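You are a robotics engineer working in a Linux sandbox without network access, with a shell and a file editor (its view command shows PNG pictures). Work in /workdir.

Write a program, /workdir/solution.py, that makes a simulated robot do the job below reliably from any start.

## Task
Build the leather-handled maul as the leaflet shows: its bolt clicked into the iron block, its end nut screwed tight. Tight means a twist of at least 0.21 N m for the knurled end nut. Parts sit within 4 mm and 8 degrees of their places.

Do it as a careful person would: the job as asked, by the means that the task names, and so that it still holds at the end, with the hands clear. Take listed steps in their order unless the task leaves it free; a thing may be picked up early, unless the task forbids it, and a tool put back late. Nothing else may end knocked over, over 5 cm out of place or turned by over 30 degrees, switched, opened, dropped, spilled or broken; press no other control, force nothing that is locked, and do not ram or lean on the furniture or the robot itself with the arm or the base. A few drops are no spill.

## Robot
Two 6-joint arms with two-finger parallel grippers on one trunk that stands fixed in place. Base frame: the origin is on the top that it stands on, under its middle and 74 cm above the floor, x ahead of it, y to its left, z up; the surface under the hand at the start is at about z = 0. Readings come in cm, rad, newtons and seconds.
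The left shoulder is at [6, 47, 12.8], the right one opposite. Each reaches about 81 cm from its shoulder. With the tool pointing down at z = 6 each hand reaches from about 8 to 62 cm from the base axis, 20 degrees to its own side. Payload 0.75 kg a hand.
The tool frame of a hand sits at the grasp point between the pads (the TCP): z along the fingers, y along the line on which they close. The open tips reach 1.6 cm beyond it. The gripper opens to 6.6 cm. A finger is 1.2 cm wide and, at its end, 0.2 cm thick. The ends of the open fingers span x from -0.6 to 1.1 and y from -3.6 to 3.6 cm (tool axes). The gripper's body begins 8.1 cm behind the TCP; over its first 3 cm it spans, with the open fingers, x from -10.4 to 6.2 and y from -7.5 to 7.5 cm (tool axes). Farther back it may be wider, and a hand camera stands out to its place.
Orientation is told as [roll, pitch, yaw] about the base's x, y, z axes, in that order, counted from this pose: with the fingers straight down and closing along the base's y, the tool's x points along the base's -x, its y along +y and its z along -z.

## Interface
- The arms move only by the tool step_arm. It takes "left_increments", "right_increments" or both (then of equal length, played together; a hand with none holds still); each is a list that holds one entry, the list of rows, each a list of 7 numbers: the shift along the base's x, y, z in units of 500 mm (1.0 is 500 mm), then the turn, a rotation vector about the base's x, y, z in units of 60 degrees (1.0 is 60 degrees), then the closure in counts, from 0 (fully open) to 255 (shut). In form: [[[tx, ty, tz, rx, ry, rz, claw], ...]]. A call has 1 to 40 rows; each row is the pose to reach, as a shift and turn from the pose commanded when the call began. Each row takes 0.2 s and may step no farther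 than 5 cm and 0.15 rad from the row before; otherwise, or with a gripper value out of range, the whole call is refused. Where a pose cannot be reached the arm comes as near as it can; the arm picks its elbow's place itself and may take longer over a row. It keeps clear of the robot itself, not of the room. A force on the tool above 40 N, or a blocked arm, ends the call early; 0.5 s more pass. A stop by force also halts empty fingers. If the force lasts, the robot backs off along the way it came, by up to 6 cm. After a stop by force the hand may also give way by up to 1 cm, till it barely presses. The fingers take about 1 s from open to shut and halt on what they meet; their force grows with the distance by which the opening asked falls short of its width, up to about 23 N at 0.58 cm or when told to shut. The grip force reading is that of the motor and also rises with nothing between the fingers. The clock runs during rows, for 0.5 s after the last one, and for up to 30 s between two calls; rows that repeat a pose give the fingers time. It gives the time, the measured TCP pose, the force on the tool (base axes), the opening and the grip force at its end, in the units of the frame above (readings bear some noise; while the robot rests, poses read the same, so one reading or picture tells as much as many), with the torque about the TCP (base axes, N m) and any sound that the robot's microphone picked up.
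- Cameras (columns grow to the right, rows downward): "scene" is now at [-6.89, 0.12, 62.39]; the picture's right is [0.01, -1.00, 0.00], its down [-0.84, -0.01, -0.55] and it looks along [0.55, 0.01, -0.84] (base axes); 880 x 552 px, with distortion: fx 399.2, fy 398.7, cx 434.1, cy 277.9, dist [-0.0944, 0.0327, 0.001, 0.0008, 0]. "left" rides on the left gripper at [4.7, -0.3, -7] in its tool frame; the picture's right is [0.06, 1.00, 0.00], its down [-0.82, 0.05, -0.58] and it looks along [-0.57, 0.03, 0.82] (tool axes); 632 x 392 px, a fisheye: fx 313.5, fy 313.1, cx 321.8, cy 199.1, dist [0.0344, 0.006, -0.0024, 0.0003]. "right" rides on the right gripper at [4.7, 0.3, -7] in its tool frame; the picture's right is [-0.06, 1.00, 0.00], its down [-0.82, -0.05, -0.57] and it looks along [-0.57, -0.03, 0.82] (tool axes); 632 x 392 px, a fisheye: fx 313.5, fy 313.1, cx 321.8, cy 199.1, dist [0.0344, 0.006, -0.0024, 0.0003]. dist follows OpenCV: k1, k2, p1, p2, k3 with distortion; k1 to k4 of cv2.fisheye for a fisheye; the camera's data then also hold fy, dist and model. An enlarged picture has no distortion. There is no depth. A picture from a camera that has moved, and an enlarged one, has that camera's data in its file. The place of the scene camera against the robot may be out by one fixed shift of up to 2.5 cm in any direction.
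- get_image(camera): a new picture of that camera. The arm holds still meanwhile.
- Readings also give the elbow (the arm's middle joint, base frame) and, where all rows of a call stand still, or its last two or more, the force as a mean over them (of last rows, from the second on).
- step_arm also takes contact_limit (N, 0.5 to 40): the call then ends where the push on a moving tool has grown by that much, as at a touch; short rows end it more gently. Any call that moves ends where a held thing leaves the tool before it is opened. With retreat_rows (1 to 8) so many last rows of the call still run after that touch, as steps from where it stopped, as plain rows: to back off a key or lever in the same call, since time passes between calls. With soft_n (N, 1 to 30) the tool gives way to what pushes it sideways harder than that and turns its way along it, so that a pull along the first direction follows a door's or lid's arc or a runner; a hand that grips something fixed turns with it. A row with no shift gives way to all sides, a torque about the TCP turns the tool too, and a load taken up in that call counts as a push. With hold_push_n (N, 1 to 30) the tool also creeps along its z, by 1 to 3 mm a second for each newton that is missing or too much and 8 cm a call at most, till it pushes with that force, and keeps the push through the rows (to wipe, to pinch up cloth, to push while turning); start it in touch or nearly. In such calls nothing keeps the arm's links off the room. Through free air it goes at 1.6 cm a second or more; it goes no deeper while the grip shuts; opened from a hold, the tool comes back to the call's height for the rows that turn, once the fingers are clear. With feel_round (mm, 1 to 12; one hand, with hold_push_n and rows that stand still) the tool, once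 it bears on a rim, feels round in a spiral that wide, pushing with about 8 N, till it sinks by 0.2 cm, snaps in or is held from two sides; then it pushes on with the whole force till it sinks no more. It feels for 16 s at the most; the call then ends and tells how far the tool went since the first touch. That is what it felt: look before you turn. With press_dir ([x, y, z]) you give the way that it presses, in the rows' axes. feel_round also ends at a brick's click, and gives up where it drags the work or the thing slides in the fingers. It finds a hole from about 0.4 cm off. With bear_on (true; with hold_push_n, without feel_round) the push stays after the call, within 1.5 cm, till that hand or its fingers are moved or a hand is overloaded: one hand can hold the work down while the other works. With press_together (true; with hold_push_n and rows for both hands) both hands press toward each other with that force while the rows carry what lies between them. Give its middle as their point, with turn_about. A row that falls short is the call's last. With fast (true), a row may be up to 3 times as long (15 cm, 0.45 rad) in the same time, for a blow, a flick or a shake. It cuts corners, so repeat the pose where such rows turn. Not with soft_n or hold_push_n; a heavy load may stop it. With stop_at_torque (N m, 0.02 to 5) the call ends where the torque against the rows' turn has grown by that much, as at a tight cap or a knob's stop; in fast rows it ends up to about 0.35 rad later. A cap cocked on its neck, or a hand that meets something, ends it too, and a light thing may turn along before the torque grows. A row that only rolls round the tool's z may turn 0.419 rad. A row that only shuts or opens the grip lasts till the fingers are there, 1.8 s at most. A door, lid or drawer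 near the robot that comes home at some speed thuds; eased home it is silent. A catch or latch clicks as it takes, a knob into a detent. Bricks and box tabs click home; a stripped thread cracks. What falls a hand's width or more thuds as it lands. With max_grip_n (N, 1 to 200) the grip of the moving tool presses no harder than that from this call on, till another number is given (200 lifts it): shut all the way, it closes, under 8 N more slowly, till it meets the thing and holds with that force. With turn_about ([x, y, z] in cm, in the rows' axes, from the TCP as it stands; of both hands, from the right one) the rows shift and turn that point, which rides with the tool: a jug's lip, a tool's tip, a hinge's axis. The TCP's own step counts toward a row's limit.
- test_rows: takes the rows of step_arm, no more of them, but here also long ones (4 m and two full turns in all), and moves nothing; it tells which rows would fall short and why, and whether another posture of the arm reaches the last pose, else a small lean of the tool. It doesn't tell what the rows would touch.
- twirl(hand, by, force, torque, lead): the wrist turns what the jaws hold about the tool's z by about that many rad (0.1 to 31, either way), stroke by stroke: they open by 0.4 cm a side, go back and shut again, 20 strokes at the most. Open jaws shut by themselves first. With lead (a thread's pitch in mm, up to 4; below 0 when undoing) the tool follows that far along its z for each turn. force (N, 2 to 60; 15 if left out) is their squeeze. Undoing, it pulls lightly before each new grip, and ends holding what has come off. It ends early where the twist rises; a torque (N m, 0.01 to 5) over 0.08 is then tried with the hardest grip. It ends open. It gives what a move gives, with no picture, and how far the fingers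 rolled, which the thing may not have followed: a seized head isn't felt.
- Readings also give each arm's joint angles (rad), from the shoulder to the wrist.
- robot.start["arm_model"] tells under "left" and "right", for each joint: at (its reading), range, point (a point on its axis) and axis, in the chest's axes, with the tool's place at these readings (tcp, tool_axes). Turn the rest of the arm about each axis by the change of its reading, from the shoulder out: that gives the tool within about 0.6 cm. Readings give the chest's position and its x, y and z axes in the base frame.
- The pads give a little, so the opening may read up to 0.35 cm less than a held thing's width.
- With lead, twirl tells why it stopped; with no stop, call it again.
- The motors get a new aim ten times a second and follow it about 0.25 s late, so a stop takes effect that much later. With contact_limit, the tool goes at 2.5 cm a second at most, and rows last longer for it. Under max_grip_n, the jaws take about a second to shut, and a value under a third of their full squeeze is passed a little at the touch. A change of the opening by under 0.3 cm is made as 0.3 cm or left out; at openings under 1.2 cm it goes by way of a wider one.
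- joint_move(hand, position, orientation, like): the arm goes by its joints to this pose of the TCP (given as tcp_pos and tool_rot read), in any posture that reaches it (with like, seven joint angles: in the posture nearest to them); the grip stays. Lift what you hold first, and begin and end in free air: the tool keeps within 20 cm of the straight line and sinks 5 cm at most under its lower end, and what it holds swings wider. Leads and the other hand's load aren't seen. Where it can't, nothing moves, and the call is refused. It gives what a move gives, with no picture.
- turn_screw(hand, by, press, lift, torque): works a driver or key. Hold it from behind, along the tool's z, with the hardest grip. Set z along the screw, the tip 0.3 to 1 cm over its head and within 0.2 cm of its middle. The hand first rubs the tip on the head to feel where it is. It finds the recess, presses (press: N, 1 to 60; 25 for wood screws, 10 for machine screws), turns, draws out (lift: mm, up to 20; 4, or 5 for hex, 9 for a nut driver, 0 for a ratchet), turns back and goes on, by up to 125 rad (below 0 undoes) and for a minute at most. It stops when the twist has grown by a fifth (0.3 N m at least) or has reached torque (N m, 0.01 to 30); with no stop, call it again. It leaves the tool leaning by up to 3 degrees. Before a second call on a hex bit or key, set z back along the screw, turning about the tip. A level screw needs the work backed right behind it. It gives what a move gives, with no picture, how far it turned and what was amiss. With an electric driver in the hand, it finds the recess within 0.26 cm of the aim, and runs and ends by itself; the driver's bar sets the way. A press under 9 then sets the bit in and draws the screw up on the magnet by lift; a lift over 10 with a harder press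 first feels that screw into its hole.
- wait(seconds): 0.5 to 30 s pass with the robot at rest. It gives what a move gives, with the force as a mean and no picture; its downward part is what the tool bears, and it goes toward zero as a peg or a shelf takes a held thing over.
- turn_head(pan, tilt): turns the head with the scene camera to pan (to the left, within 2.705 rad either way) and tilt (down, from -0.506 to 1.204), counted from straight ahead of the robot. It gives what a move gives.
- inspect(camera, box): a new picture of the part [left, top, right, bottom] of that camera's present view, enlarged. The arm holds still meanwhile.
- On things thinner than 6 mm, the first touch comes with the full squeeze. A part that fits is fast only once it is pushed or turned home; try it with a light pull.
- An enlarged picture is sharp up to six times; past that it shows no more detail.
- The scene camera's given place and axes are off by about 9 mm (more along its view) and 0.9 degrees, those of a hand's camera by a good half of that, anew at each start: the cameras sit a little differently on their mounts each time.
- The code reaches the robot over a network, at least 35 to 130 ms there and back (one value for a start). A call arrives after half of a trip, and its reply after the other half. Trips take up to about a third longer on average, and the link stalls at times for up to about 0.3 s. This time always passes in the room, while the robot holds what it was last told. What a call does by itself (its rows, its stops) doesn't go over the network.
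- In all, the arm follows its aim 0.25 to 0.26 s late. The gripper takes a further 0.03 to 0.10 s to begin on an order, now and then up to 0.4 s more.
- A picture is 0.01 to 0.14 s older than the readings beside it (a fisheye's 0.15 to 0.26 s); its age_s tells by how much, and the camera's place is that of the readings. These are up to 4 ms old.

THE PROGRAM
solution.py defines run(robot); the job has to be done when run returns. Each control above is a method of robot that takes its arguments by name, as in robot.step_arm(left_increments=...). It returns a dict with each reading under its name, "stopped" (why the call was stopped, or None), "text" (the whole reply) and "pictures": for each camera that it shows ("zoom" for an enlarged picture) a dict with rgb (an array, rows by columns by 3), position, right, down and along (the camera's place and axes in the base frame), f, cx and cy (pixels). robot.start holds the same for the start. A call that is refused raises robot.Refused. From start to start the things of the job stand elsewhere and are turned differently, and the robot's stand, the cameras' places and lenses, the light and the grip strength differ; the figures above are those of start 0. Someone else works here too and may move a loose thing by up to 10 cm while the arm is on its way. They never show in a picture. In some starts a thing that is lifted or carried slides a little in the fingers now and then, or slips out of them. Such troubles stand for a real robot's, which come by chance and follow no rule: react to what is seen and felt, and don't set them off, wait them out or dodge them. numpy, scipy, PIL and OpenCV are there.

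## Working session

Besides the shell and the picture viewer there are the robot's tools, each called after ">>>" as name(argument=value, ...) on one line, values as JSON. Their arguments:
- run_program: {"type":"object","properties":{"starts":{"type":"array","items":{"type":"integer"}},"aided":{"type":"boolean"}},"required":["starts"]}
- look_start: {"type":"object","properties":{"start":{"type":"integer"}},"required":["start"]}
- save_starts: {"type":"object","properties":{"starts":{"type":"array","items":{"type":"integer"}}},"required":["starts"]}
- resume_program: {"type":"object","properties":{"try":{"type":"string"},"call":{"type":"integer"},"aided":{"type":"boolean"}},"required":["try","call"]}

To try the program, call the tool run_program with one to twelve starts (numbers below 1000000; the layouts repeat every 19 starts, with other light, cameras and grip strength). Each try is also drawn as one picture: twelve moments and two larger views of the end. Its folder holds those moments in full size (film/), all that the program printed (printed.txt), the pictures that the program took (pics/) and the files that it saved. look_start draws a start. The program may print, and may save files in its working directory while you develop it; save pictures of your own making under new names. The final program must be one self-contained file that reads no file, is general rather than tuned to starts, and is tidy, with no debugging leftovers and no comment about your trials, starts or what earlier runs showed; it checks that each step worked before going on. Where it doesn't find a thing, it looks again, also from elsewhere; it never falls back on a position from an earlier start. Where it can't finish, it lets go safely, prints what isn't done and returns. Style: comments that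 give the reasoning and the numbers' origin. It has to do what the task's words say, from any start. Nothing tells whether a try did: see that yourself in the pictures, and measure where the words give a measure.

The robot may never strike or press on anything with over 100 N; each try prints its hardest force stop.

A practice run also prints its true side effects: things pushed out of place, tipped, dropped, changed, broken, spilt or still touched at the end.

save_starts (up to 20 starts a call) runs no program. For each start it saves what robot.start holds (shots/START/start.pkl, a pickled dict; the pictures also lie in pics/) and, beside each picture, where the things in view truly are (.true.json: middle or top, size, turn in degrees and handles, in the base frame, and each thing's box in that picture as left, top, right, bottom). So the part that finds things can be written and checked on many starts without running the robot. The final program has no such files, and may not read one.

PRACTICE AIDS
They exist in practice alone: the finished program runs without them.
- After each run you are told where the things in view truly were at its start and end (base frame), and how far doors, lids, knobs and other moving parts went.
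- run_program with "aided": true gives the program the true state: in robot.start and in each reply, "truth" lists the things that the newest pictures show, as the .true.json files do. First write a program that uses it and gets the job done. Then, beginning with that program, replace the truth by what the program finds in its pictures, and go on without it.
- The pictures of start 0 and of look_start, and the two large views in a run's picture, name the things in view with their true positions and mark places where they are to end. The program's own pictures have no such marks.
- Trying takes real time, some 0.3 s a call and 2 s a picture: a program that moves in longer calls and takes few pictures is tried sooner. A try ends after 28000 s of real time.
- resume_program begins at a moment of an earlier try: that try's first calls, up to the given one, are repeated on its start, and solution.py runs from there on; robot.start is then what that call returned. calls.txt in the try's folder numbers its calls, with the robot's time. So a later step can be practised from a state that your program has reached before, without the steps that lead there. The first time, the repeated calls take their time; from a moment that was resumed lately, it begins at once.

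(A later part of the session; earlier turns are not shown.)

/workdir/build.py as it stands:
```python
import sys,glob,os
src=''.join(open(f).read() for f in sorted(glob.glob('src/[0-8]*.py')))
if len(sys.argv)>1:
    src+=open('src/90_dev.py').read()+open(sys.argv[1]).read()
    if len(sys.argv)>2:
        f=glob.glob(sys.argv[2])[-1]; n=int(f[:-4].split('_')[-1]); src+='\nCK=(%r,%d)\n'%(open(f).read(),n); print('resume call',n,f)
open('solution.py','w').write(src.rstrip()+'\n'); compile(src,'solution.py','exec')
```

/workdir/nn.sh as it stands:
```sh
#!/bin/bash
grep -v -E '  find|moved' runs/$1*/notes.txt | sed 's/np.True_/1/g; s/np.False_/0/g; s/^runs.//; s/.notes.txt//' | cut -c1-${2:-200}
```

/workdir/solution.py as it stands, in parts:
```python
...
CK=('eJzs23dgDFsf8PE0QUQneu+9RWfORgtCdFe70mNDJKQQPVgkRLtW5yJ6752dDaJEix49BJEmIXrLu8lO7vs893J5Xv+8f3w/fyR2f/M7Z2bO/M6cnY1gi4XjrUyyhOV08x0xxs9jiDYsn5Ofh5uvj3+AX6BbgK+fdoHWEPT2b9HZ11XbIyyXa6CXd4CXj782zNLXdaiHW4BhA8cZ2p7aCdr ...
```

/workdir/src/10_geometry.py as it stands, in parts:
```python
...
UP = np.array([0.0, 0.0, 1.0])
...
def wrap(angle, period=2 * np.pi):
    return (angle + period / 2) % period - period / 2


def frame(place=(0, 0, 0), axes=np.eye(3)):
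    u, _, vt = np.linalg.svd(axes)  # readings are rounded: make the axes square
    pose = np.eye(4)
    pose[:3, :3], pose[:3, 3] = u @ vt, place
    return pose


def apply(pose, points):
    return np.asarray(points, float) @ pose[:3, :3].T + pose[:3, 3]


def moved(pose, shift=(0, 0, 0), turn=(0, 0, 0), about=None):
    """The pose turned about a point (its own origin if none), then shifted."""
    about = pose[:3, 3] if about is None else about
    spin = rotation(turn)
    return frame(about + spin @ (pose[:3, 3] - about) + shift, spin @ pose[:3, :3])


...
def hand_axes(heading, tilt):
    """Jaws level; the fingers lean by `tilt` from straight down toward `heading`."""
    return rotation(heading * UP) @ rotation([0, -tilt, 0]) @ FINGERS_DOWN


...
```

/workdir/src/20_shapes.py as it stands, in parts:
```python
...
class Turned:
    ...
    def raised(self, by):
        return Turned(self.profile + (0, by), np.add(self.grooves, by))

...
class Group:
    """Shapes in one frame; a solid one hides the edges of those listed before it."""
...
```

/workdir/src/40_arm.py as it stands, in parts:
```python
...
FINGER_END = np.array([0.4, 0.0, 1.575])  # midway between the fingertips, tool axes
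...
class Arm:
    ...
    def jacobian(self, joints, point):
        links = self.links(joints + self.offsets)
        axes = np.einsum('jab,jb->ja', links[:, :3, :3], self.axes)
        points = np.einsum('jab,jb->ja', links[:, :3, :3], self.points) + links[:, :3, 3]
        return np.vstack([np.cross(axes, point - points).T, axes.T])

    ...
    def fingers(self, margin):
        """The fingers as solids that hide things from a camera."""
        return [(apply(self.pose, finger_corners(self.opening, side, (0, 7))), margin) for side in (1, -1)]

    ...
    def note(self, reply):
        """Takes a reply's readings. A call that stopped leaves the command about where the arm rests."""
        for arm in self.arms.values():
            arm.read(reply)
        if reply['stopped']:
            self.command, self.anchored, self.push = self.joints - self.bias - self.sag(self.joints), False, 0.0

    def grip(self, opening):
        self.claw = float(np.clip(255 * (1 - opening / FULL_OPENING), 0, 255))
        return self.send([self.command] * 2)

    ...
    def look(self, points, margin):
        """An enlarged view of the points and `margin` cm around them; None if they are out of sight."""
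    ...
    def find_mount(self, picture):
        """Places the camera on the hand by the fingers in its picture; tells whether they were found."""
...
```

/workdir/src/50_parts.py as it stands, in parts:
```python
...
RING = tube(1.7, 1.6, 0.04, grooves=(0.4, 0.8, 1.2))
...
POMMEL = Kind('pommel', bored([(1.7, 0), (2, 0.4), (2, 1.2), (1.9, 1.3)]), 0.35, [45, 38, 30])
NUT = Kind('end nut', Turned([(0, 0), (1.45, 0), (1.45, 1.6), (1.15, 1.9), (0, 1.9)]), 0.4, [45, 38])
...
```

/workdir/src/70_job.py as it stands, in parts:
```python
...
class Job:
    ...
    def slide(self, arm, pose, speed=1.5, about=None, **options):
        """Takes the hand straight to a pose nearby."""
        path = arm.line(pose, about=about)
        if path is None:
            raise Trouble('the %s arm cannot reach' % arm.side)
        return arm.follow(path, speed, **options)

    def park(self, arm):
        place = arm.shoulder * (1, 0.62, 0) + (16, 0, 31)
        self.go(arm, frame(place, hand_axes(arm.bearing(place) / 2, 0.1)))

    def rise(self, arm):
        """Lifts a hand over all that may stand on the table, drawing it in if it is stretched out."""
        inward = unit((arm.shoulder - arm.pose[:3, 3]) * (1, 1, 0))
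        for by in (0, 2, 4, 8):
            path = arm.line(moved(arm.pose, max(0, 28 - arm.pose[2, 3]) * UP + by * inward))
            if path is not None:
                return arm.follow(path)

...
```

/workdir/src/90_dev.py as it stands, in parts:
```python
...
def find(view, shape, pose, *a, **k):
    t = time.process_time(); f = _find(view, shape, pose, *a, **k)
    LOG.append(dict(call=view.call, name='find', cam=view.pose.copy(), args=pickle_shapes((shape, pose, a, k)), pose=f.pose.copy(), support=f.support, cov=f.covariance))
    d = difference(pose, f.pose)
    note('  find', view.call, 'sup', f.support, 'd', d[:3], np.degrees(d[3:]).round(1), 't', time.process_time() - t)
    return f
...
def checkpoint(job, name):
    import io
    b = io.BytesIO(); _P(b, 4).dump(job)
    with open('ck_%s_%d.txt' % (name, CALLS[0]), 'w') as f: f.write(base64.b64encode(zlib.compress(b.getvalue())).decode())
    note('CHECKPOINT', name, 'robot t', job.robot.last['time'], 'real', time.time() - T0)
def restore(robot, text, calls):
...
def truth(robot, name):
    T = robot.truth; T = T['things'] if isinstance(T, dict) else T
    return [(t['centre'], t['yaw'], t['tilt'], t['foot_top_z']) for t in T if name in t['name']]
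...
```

```bash
cd /workdir && ./nn.sh 017 | grep -v CHECK
```

```text
[399] shut hd 55.1 112.0 -55.0 153.0 F [-7.7 -6.9 -0.8] T [ 0.12 -0.09 -0.12] Tax -0.15 tau [ 1.21 -0.86  1.43 -0.02  1.84 -0.01] dq [-6.  5. -0.] 2.83
[400] turn 0 hd 44.4 102.0 -55.0 153.0 F [6.9 5.5 3.2] T [-0.12  0.15  0.12] Tax 0.15 tau [-1.27 -0.58 -2.27  0.33 -1.61  0.04] dq [ 2. -3. -5.] 2.85
[401] turn 0 hd 34.7 92.0 -55.0 153.0 F [6.2 5.  2.8] T [-0.11  0.16  0.12] Tax 0.14 tau [-1.16 -0.49 -2.17  0.25 -1.41  0.03] dq [ 6. -2. -6.] 2.85
[402] turn 0 hd 24.8 82.0 -55.0 153.0 F [4.5 2.9 2.2] T [-0.15  0.2   0.1 ] Tax 0.11 tau [-1.05 -0.41 -1.53  0.06 -0.88  0.05] dq [-4.  5.  4.] 2.83
[403] turn 0 hd 15.0 73.0 -55.0 153.0 F [5.2 4.8 2.4] T [-0.12  0.21  0.14] Tax 0.15 tau [-0.74 -0.35 -2.02  0.11 -1.13  0.01] dq [ 2.  4. -0.] 2.83
[404] turn 0 hd 5.1 63.0 -55.0 153.0 F [4.9 4.7 2. ] T [-0.14  0.23  0.05] Tax 0.06 tau [-0.73 -0.16 -1.8   0.   -1.    0.06] dq [ 3.  1. -1.] 2.83
[405] turn 0 hd -4.8 53.0 -56.0 153.0 F [-3.1 -6.3 -0.5] T [0.12 0.06 0.05] Tax 0.05 tau [-0.53 -0.56  1.32  0.02  0.99  0.05] dq [4. 3. 0.] 2.83
[406] turn 0 hd -14.7 44.0 -56.0 153.0 F [-2.6 -6.3  0.1] T [0.12 0.08 0.11] Tax 0.12 tau [-0.66 -0.87  1.03  0.04  0.92  0.02] dq [ 2. -4.  2.] 2.83
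[407] turn 0 hd -24.6 41.0 -56.0 153.0 F [-1.1 -5.5  0. ] T [ 0.21 -0.02  0.12] Tax 0.13 tau [-1.1  -0.8   0.68 -0.09  0.72  0.04] dq [ 5. -6. -2.] 2.8
[408] turn 0 hd -34.7 34.0 -57.0 153.0 F [-0.4 -5.1 -0.8] T [ 0.18 -0.04  0.17] Tax 0.18 tau [-1.3  -0.24  0.9  -0.11  0.76 -0.01] dq [ 6. -1. -7.] 2.77
[409] turn 0 hd -44.5 24.0 -58.0 153.0 F [-1.2 -7.   0.1] T [0.1  0.06 0.22] Tax 0.24 tau [-1.44 -0.91  0.89 -0.13  1.16 -0.08] dq [ 3. -5. -7.] 2.77
[410] turn 0 hd -54.4 16.0 -59.0 153.0 F [-1.3 -8.1 -0.2] T [0.06 0.07 0.23] Tax 0.26 tau [-1.73 -0.81  1.06 -0.16  1.42 -0.12] dq [  3.  -6. -10.] 2.77
[411] open hd -54.1 16.0 -59.0 153.0 F [-2.5 -7.8 -2.9] T [ 0.07 -0.08  0.11] Tax 0.13 tau [-1.2   0.61  1.99  0.23  1.57 -0.03] dq [ 5. -2. -3.] 4.47
[413] shut hd 54.6 16.0 -59.0 153.0 F [-4.7 -4.  -0.1] T [ 0.09 -0.15 -0.14] Tax -0.16 tau [ 0.77 -0.79  0.65  0.01  0.98 -0.02] dq [-6. -2.  0.] 2.85
[414] turn 1 hd 44.7 15.0 -59.0 153.0 F [6.8 6.3 4. ] T [-0.05  0.11  0.21] Tax 0.24 tau [-0.93 -1.05 -2.71  0.52 -1.71 -0.06] dq [-1.  4. -7.] 2.8
[415] turn 1 hd 35.0 15.0 -60.0 153.0 F [7.  6.1 3.3] T [0.04 0.13 0.16] Tax 0.18 tau [-1.15 -0.76 -2.7   0.41 -1.75 -0.02] dq [-4. 10. -8.] 2.77
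[416] turn 1 hd 25.1 12.0 -61.0 153.0 F [7.6 7.7 2.6] T [-0.06  0.01  0.2 ] Tax 0.22 tau [-0.85 -0.21 -2.8   0.18 -1.86 -0.14] dq [  8.   3. -27.] 2.8
[417] turn 1 hd 14.4 10.0 -63.0 152.0 F [ 9.6 11.3  2.8] T [-0.02  0.08  0.19] Tax 0.21 tau [-0.64  0.13 -3.63  0.21 -2.41 -0.08] dq [-7. -5. -6.] 2.77
[418] turn 1 hd 4.6 6.0 -67.0 148.0 F [10.6 11.8  2.8] T [-0.08  0.07  0.07] Tax 0.08 tau [-1.01  0.27 -3.82 -0.09 -2.52 -0.03] dq [  3.  -7. -12.] 2.7
[419] turn 1 hd -5.8 1.0 -71.0 144.0 F [ 1.9 -2.7 -0. ] T [ 0.16 -0.09  0.16] Tax 0.17 tau [-1.6  -0.3   0.02 -0.38  0.02 -0.09] dq [ -4. -10. -15.] 2.7
[420] turn 1 hd -16.1 -1.0 -74.0 142.0 F [ 3.6 -2.  -0.4] T [ 0.19 -0.12  0.15] Tax 0.16 tau [-2.15 -0.01 -0.1  -0.53 -0.03 -0.06] dq [-3. -1. -5.] 2.55
[421] turn 1 hd -26.5 -4.0 -76.0 140.0 F [ 3.8 -3.9 -0. ] T [ 0.26 -0.05  0.25] Tax 0.27 tau [-2.77 -0.42  0.03 -0.61  0.27 -0.03] dq [-6. -2. -3.] 2.48
[422] turn 1 hd -36.7 -5.0 -77.0 140.0 F [ 3.5 -5.5 -0.1] T [ 0.07 -0.01  0.2 ] Tax 0.22 tau [-3.19 -0.37  0.51 -0.7   0.77 -0.09] dq [ -7.   1. -12.] 2.45
[423] turn 1 hd -47.0 -5.0 -77.0 140.0 F [ 4.1 -5.8  0. ] T [ 0.12 -0.11  0.2 ] Tax 0.22 tau [-3.61 -0.58  0.35 -0.91  0.73 -0.07] dq [ -3.   5. -15.] 2.4
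[424] turn 1 hd -57.2 -7.0 -78.0 140.0 F [  1.2 -11.   -0.3] T [-0.05 -0.15  0.31] Tax 0.35 tau [-3.95 -0.91  1.31 -0.94  1.82 -0.25] dq [ -6.   5. -29.] 2.4
[425] open hd -55.7 -7.0 -78.0 140.0 F [ -0.8 -10.2  -2.6] T [0.09 0.04 0.13] Tax 0.16 tau [-2.77  0.26  2.08 -0.07  1.95 -0.03] dq [ 3.  9. -8.] 4.58
[427] shut hd 54.9 -7.0 -78.0 140.0 F [-7.9 -7.  -0.8] T [ 0.1  -0.15 -0.17] Tax -0.20 tau [ 1.22 -0.92  1.4  -0.06  1.82 -0.01] dq [-9.  7.  5.] 2.42
[428] turn 2 hd 44.5 -7.0 -78.0 140.0 F [9.5 8.2 3.5] T [-0.02 -0.02  0.27] Tax 0.31 tau [-1.48 -0.52 -3.09  0.34 -2.36 -0.2 ] dq [  1.   4. -19.] 2.35
[429] turn 2 hd 33.9 -13.0 -84.0 135.0 F [11.2 10.3  2.3] T [-0.01  0.02  0.27] Tax 0.31 tau [-1.54  0.45 -3.23  0.24 -2.65 -0.17] dq [  6.  -1. -31.] 2.33
[430] turn 2 hd 23.4 -14.0 -85.0 134.0 F [11.4 10.4  2.9] T [-0.04  0.28  0.24] Tax 0.27 tau [-1.58  0.34 -3.47  0.33 -2.49  0.03] dq [  1. -10.  -5.] 2.15
[431] turn 2 hd 12.9 -22.0 -94.0 125.0 F [12.6  7.9  2.6] T [-0.02  0.28  0.2 ] Tax 0.23 tau [-2.84  0.34 -3.29 -0.16 -2.38  0.04] dq [-0.  1. -9.] 2.1
[432] STOPPED stopped in row 5 (right hand): the held thing left the tool; the commanded pose is now the measured one
[432] turn 2 hd 3.9 -23.0 -94.0 125.0 F [11.4  8.3  4.7] T [-0.13  0.06  0.03] Tax 0.05 tau [-2.45 -0.9  -4.17 -0.41 -2.49 -0.03] dq [-5.  2.  1.] 0.0
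[433] turn 2 hd -5.9 -23.0 -94.0 125.0 F [-0.8 -3.6  1.6] T [ 0.15 -0.08  0.03] Tax 0.04 tau [-0.8  -1.47 -0.33 -0.17  0.09  0.01] dq [ -0. -17.  -8.] 0.0
[434] turn 2 hd -15.7 -23.0 -94.0 125.0 F [ 0.4 -2.5  1.2] T [ 0.16 -0.05  0.07] Tax 0.08 tau [-0.93 -1.05 -0.36 -0.22  0.04  0.02] dq [ -3. -12.  -5.] 0.0
[435] turn 2 hd -25.8 -23.0 -94.0 125.0 F [ 1.4 -2.8  1.6] T [ 0.11 -0.04  0.14] Tax 0.15 tau [-1.45 -1.23 -0.52 -0.44  0.12 -0.04] dq [-9. -8. -0.] 0.0
[436] turn 2 hd -35.3 -23.0 -94.0 125.0 F [ 1.7 -2.6  1.1] T [ 0.1  -0.08  0.08] Tax 0.09 tau [-1.53 -0.92 -0.32 -0.49  0.21 -0.01] dq [-0.  1.  0.] 0.0
[437] turn 2 hd -45.2 -23.0 -94.0 125.0 F [-2.1 -6.8 -2.1] T [ 0.12 -0.01  0.11] Tax 0.13 tau [-1.1   0.24  1.7   0.2   1.31  0.01] dq [-2. -2.  8.] 0.0
[438] turn 2 hd -55.3 -23.0 -94.0 125.0 F [-2.8 -7.5 -2. ] T [0.11 0.   0.09] Tax 0.11 tau [-1.04  0.15  1.65  0.25  1.5   0.02] dq [ 1.  0. -1.] 0.0
[439] open hd -53.8 -23.0 -94.0 125.0 F [-0.4 -1.4 -0.8] T [-0.06  0.01  0.08] Tax 0.08 tau [-0.16  0.34  0.53  0.08  0.31 -0.1 ] dq [  1.  -3. -13.] 4.38
[439] END real 1568.03 robot 859.3
```

```bash
cd /workdir
cat > x8.py <<'EOF'
def experiment(robot):
    job = restore(robot, *CK); L, R = job.arms['left'], job.arms['right']
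    arm = R; kind = NUT
    def st(tag):
        n = truth(robot, 'nut'); b = truth(robot, 'iron'); p = truth(robot, 'pommel')
        F = np.array(robot.last.get('right_mean force', arm.force))
        lever = (arm.pose[:3, 3] - apply(arm.pose, FINGER_END)) / 100
        tau = arm.jacobian(arm.joints, arm.pose[:3, 3]).T @ np.r_[F / 100, arm.torque]
        note(tag, 'hd %.1f' % np.degrees(wrap(head() - bearing)), n[0][0], n[0][1], p[0][1], b[0][1], 'F', np.round(F, 1), 'Tax %.2f' % (arm.torque + np.cross(lever, F))[2], 'tau', tau[3:], 'dq', np.round(1e3 * (arm.joints - arm.command))[3:], arm.opening)
    def head(): return np.arctan2(-arm.pose[0, 1], arm.pose[1, 1])
    bearing = arm.bearing(job.block.place)
    TILT = np.radians(18)
    def at(h, aside):
        axes = hand_axes(bearing + aside, TILT)
        return frame(apply(job.axis[arm.side], h * UP) - axes @ FINGER_END, axes)
    def spot(reach):
        pose = job.axis[arm.side] @ frame(21.8 * UP)
        view = arm.look([pose[:3, 3] - UP, pose[:3, 3] + 2 * UP], 2 + reach)
        f = find(view, Group(RING.raised(-2.9), POMMEL.shape.raised(-1.3), NUT.shape), pose, [reach] * 3 + [0.02, 0.02, 1e-3], reach, reach, arm.fingers(0.08), (10, 5, 3, 2.5))
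        job.axis[arm.side] = f.pose @ frame(-21.8 * UP)
        note('spot', f.support, f.pose[:3, 3], 'in tool', (np.linalg.inv(arm.pose) @ f.pose @ frame(0.7 * UP))[:3, 3] - FINGER_END)
    job.slide(arm, moved(arm.pose, 2.5 * UP), 2.0)
    job.slide(arm, at(25.5, 0), 3.0, opening=5)
    spot(0.8)
    job.slide(arm, at(22.5, 0), 1.0)
    spot(0.3)
    L.look(job.block.place + np.array([[0, 0, z] for z in (0, 25)]), 2.5)
    checkpoint(job, 'steep')
    for n in range(3):
        job.slide(arm, at(22.5, 0.6), 3.0, about=apply(arm.pose, FINGER_END), opening=4.5)
        spot(0.3)
        L.look(job.block.place + np.array([[0, 0, z] for z in (0, 25)]), 2.5)
        arm.grip(0); st('shut')
        for aside in np.linspace(0.6, -0.6, 8 if n else 2)[1:]:
            r = job.slide(arm, at(22.5, aside), 3.0, about=apply(arm.pose, FINGER_END), touching=True); st('turn %d' % n)
        arm.grip(4.5); st('open')
        checkpoint(job, 's%d' % n)
EOF
python3 build.py x8.py 'runs/016_start0/ck_stroke13_*'
```

```text
resume call 396 runs/016_start0/ck_stroke13_396.txt
```

>>> resume_program(try="016_start0", call=396, aided=true)

```text
start 0: the program ran to its end; ended at 834 s after 36 calls; force stops 0; side effects: none; picture: runs/018_start0/film.png
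truly, at the start (base frame, cm): iron block middle [37.7, -1.3, 1.8], turned 153.0 degrees; nylon maul head middle [35.6, 14.7, 3.2], turned -91.0 degrees; brass end plate middle [26.5, 29.3, 0.9], turned -91.0 degrees; brass end plate middle [26.4, 21.3, 0.9], turned -91.0 degrees; silver ferrule middle [26.3, 13.8, 1.2], turned -91.0 degrees; steel core weight middle [35.9, 21.7, 3.1], turned -91.0 degrees; tan leather grip ring middle [34.8, -16.5, 1.2], turned -90.0 degrees; black leather grip ring middle [26.3, -16.5, 1.2], turned -90.0 degrees; black leather grip ring middle [34.8, -30.5, 1.2], turned -90.0 degrees; red leather grip ring middle [34.8, -23.5, 1.2], turned -90.0 degrees; tan leather grip ring middle [26.3, -23.5, 1.2], turned -90.0 degrees; brass pommel middle [26.3, -31.0, 1.1], turned -90.0 degrees; long hex bolt middle [36.0, 29.2, 10.6], turned -91.0 degrees; knurled end nut middle [30.8, -37.0, 1.4], turned -90.0 degrees; head parts tray middle [30.9, 21.8, 0.9], turned -91.0 degrees; grip parts tray middle [30.3, -26.5, 0.7], turned -90.0 degrees
truly, at the end (base frame, cm): iron block middle [37.7, -1.3, 1.8], turned 153.0 degrees; nylon maul head middle [37.7, -1.4, 7.3], turned -104.0 degrees; brass end plate middle [37.7, -1.4, 4.1], turned -43.0 degrees; brass end plate middle [37.7, -1.4, 10.6], turned -26.0 degrees; silver ferrule middle [37.8, -1.3, 11.7], turned -109.0 degrees; tan leather grip ring middle [37.8, -1.3, 13.3], turned -40.0 degrees; black leather grip ring middle [37.8, -1.3, 14.9], turned -65.0 degrees; black leather grip ring middle [37.8, -1.3, 18.1], turned -2.0 degrees; red leather grip ring middle [37.8, -1.3, 16.5], turned -53.0 degrees; tan leather grip ring middle [37.7, -1.3, 19.7], turned -86.0 degrees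; brass pommel middle [37.7, -1.3, 21.1], turned -66.0 degrees; knurled end nut middle [37.7, -1.3, 22.7], turned -5.0 degrees; head parts tray middle [30.9, 21.8, 0.9], turned -91.0 degrees; leaflet middle [57.8, -4.4, 13.3], turned -90.0 degrees; grip parts tray middle [30.3, -26.5, 0.7], turned -90.0 degrees
```

```bash
cd /workdir && ./nn.sh 018
```

```text
[399] spot 0.55 [37.93 -0.79 21.83] in tool [ 1.08 -0.06  2.83]
[401] spot 0.52 [37.91 -0.79 21.82] in tool [-0.15  0.04 -0.42]
[402] CHECKPOINT steep robot t 785.9 real 33.65
[404] spot 0.56 [37.94 -0.83 21.75] in tool [0.05 0.09 0.15]
[406] shut hd 34.5 [37.8, -1.3, 22.8] 113.0 -55.0 153.0 F [-7.2 -8.1 -1.5] Tax -0.08 tau [ 0.04  1.94 -0.01] dq [-6.  6.  1.] 2.83
[407] turn 0 hd -33.7 [37.7, -1.3, 22.7] 45.0 -56.0 153.0 F [-4.4 -8.3  0.2] Tax 0.15 tau [-0.19  1.66 -0.12] dq [  1. -12. -10.] 2.83
[408] open hd -34.2 [37.7, -1.3, 22.7] 44.0 -56.0 153.0 F [-4.6 -8.  -4.1] Tax 0.04 tau [-0.03  1.86 -0.01] dq [  1. -10.  -0.] 4.53
[408] CHECKPOINT s0 robot t 796.3 real 93.29
[410] spot 0.55 [37.84 -0.72 21.78] in tool [-0.02 -0.08  0.1 ]
[412] shut hd 34.6 [37.8, -1.3, 22.7] 44.0 -56.0 153.0 F [-6.9 -8.  -1.9] Tax -0.09 tau [0.04 1.93 0.02] dq [-4. -0. -1.] 2.77
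[413] turn 1 hd 24.9 [37.7, -1.3, 22.7] 35.0 -56.0 153.0 F [4.5 3.5 3.3] Tax 0.08 tau [-0.14 -1.49 -0.09] dq [ -1.   3. -11.] 2.77
[414] turn 1 hd 15.9 [37.8, -1.3, 22.7] 26.0 -57.0 153.0 F [6.4 6.1 3.9] Tax 0.19 tau [-0.27 -1.79 -0.19] dq [  4.   7. -24.] 2.77
[415] turn 1 hd 6.2 [37.8, -1.3, 22.7] 17.0 -58.0 153.0 F [4.3 4.3 2.7] Tax 0.23 tau [-0.14 -1.2  -0.22] dq [  5.  10. -27.] 2.77
[416] turn 1 hd -3.7 [37.8, -1.3, 22.7] 8.0 -59.0 153.0 F [-3.5 -7.3  0.1] Tax 0.25 tau [-0.17  1.68 -0.24] dq [ -4.   8. -26.] 2.77
[417] turn 1 hd -13.0 [37.7, -1.3, 22.7] 1.0 -61.0 153.0 F [ -5.  -10.2   0.3] Tax 0.27 tau [-0.39  2.04 -0.28] dq [ -2.   2. -34.] 2.8
[418] turn 1 hd -23.2 [37.7, -1.3, 22.7] 0.0 -61.0 153.0 F [-5.1 -9.7  0.2] Tax 0.26 tau [-0.18  1.91 -0.22] dq [  0.  -5. -27.] 2.85
[419] turn 1 hd -34.0 [37.7, -1.3, 22.7] 0.0 -62.0 153.0 F [-4.1 -8.5 -0.1] Tax 0.15 tau [-0.12  1.69 -0.09] dq [ -1.   9. -10.] 2.83
[420] open hd -34.1 [37.7, -1.3, 22.7] 0.0 -62.0 153.0 F [-2.3 -3.9 -3. ] Tax 0.08 tau [ 0.11  0.89 -0.04] dq [ -3.  10. -10.] 4.5
[420] CHECKPOINT s1 robot t 815.5 real 187.73
[422] spot 0.56 [37.83 -0.76 21.78] in tool [ 0.1  -0.13  0.07]
[424] shut hd 34.4 [37.7, -1.3, 22.7] 0.0 -62.0 153.0 F [-5.1 -5.5 -1.4] Tax -0.02 tau [ 0.05  1.47 -0.03] dq [-4. -2.  3.] 2.85
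[425] turn 2 hd 25.0 [37.7, -1.3, 22.7] 0.0 -62.0 153.0 F [ 8.5 10.1  6.6] Tax 0.15 tau [ 0.07 -2.72 -0.09] dq [ -4.  -0. -10.] 2.8
[426] turn 2 hd 16.7 [37.7, -1.3, 22.7] -1.0 -63.0 153.0 F [ 9.7 11.7  6.1] Tax 0.30 tau [-0.19 -3.15 -0.32] dq [  0.  -5. -39.] 2.77
[427] turn 2 hd 6.3 [37.7, -1.3, 22.7] -2.0 -64.0 153.0 F [8.2 9.6 5.1] Tax 0.25 tau [-0.1  -2.56 -0.22] dq [ -2.   5. -29.] 2.85
[428] turn 2 hd -4.7 [37.7, -1.3, 22.7] -3.0 -64.0 153.0 F [ 2.6  3.  -1.7] Tax 0.09 tau [-0.02 -0.87 -0.06] dq [ 0. -3. -7.] 2.83
[429] turn 2 hd -13.5 [37.7, -1.3, 22.7] -3.0 -64.0 153.0 F [-4.5 -9.1  0.1] Tax 0.25 tau [-0.12  1.77 -0.2 ] dq [  1.  -0. -25.] 2.77
[430] turn 2 hd -23.3 [37.7, -1.3, 22.7] -5.0 -65.0 153.0 F [-4.6 -9.4 -0. ] Tax 0.25 tau [-0.22  1.8  -0.21] dq [  0.   5. -25.] 2.83
[431] turn 2 hd -33.3 [37.7, -1.3, 22.7] -5.0 -66.0 153.0 F [ -5.1 -10.2   0.2] Tax 0.21 tau [-0.32  2.01 -0.19] dq [  2.  -5. -21.] 2.85
[432] open hd -34.3 [37.7, -1.3, 22.7] -5.0 -66.0 153.0 F [-5.6 -9.7 -5.2] Tax 0.07 tau [ 0.06  2.27 -0.03] dq [ 1.  7. -2.] 4.55
[432] CHECKPOINT s2 robot t 834.3 real 237.43
[432] END real 237.43 robot 834.3
```

```bash
cd /workdir
cat > x9.py <<'EOF'
def experiment(robot):
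    job = Job(robot); L, R = job.arms['left'], job.arms['right']
    for a in (L, R): note('mount', a.find_mount(robot.start['pictures'][a.side]))
    for a in (L, R): job.rise(a)
    for a in (L, R): job.park(a)
    p = robot.start['pictures']['scene']; eye = np.array(p['position']); c = np.array([p['cx'], p['cy']])
    for x, y in ((52, 0), (30, 0), (30, 26), (6, 26), (6, -26), (30, -26)):
        s = np.array([x, y, 0]) - eye
        robot.turn_head(pan=float(np.arctan2(s[1], s[0])), tilt=float(min(1.2, np.arctan2(-s[2], np.hypot(s[0], s[1])))) - (0.12 if x > 50 else 0))
        robot.inspect(camera='scene', box=[int(v) for v in (*(c - 110), *(c + 110))])
    r = R.grip(0); note('grip', r['right_finger_force']); R.grip(6.6)
EOF
python3 build.py x9.py
```

```text
(no output)
```

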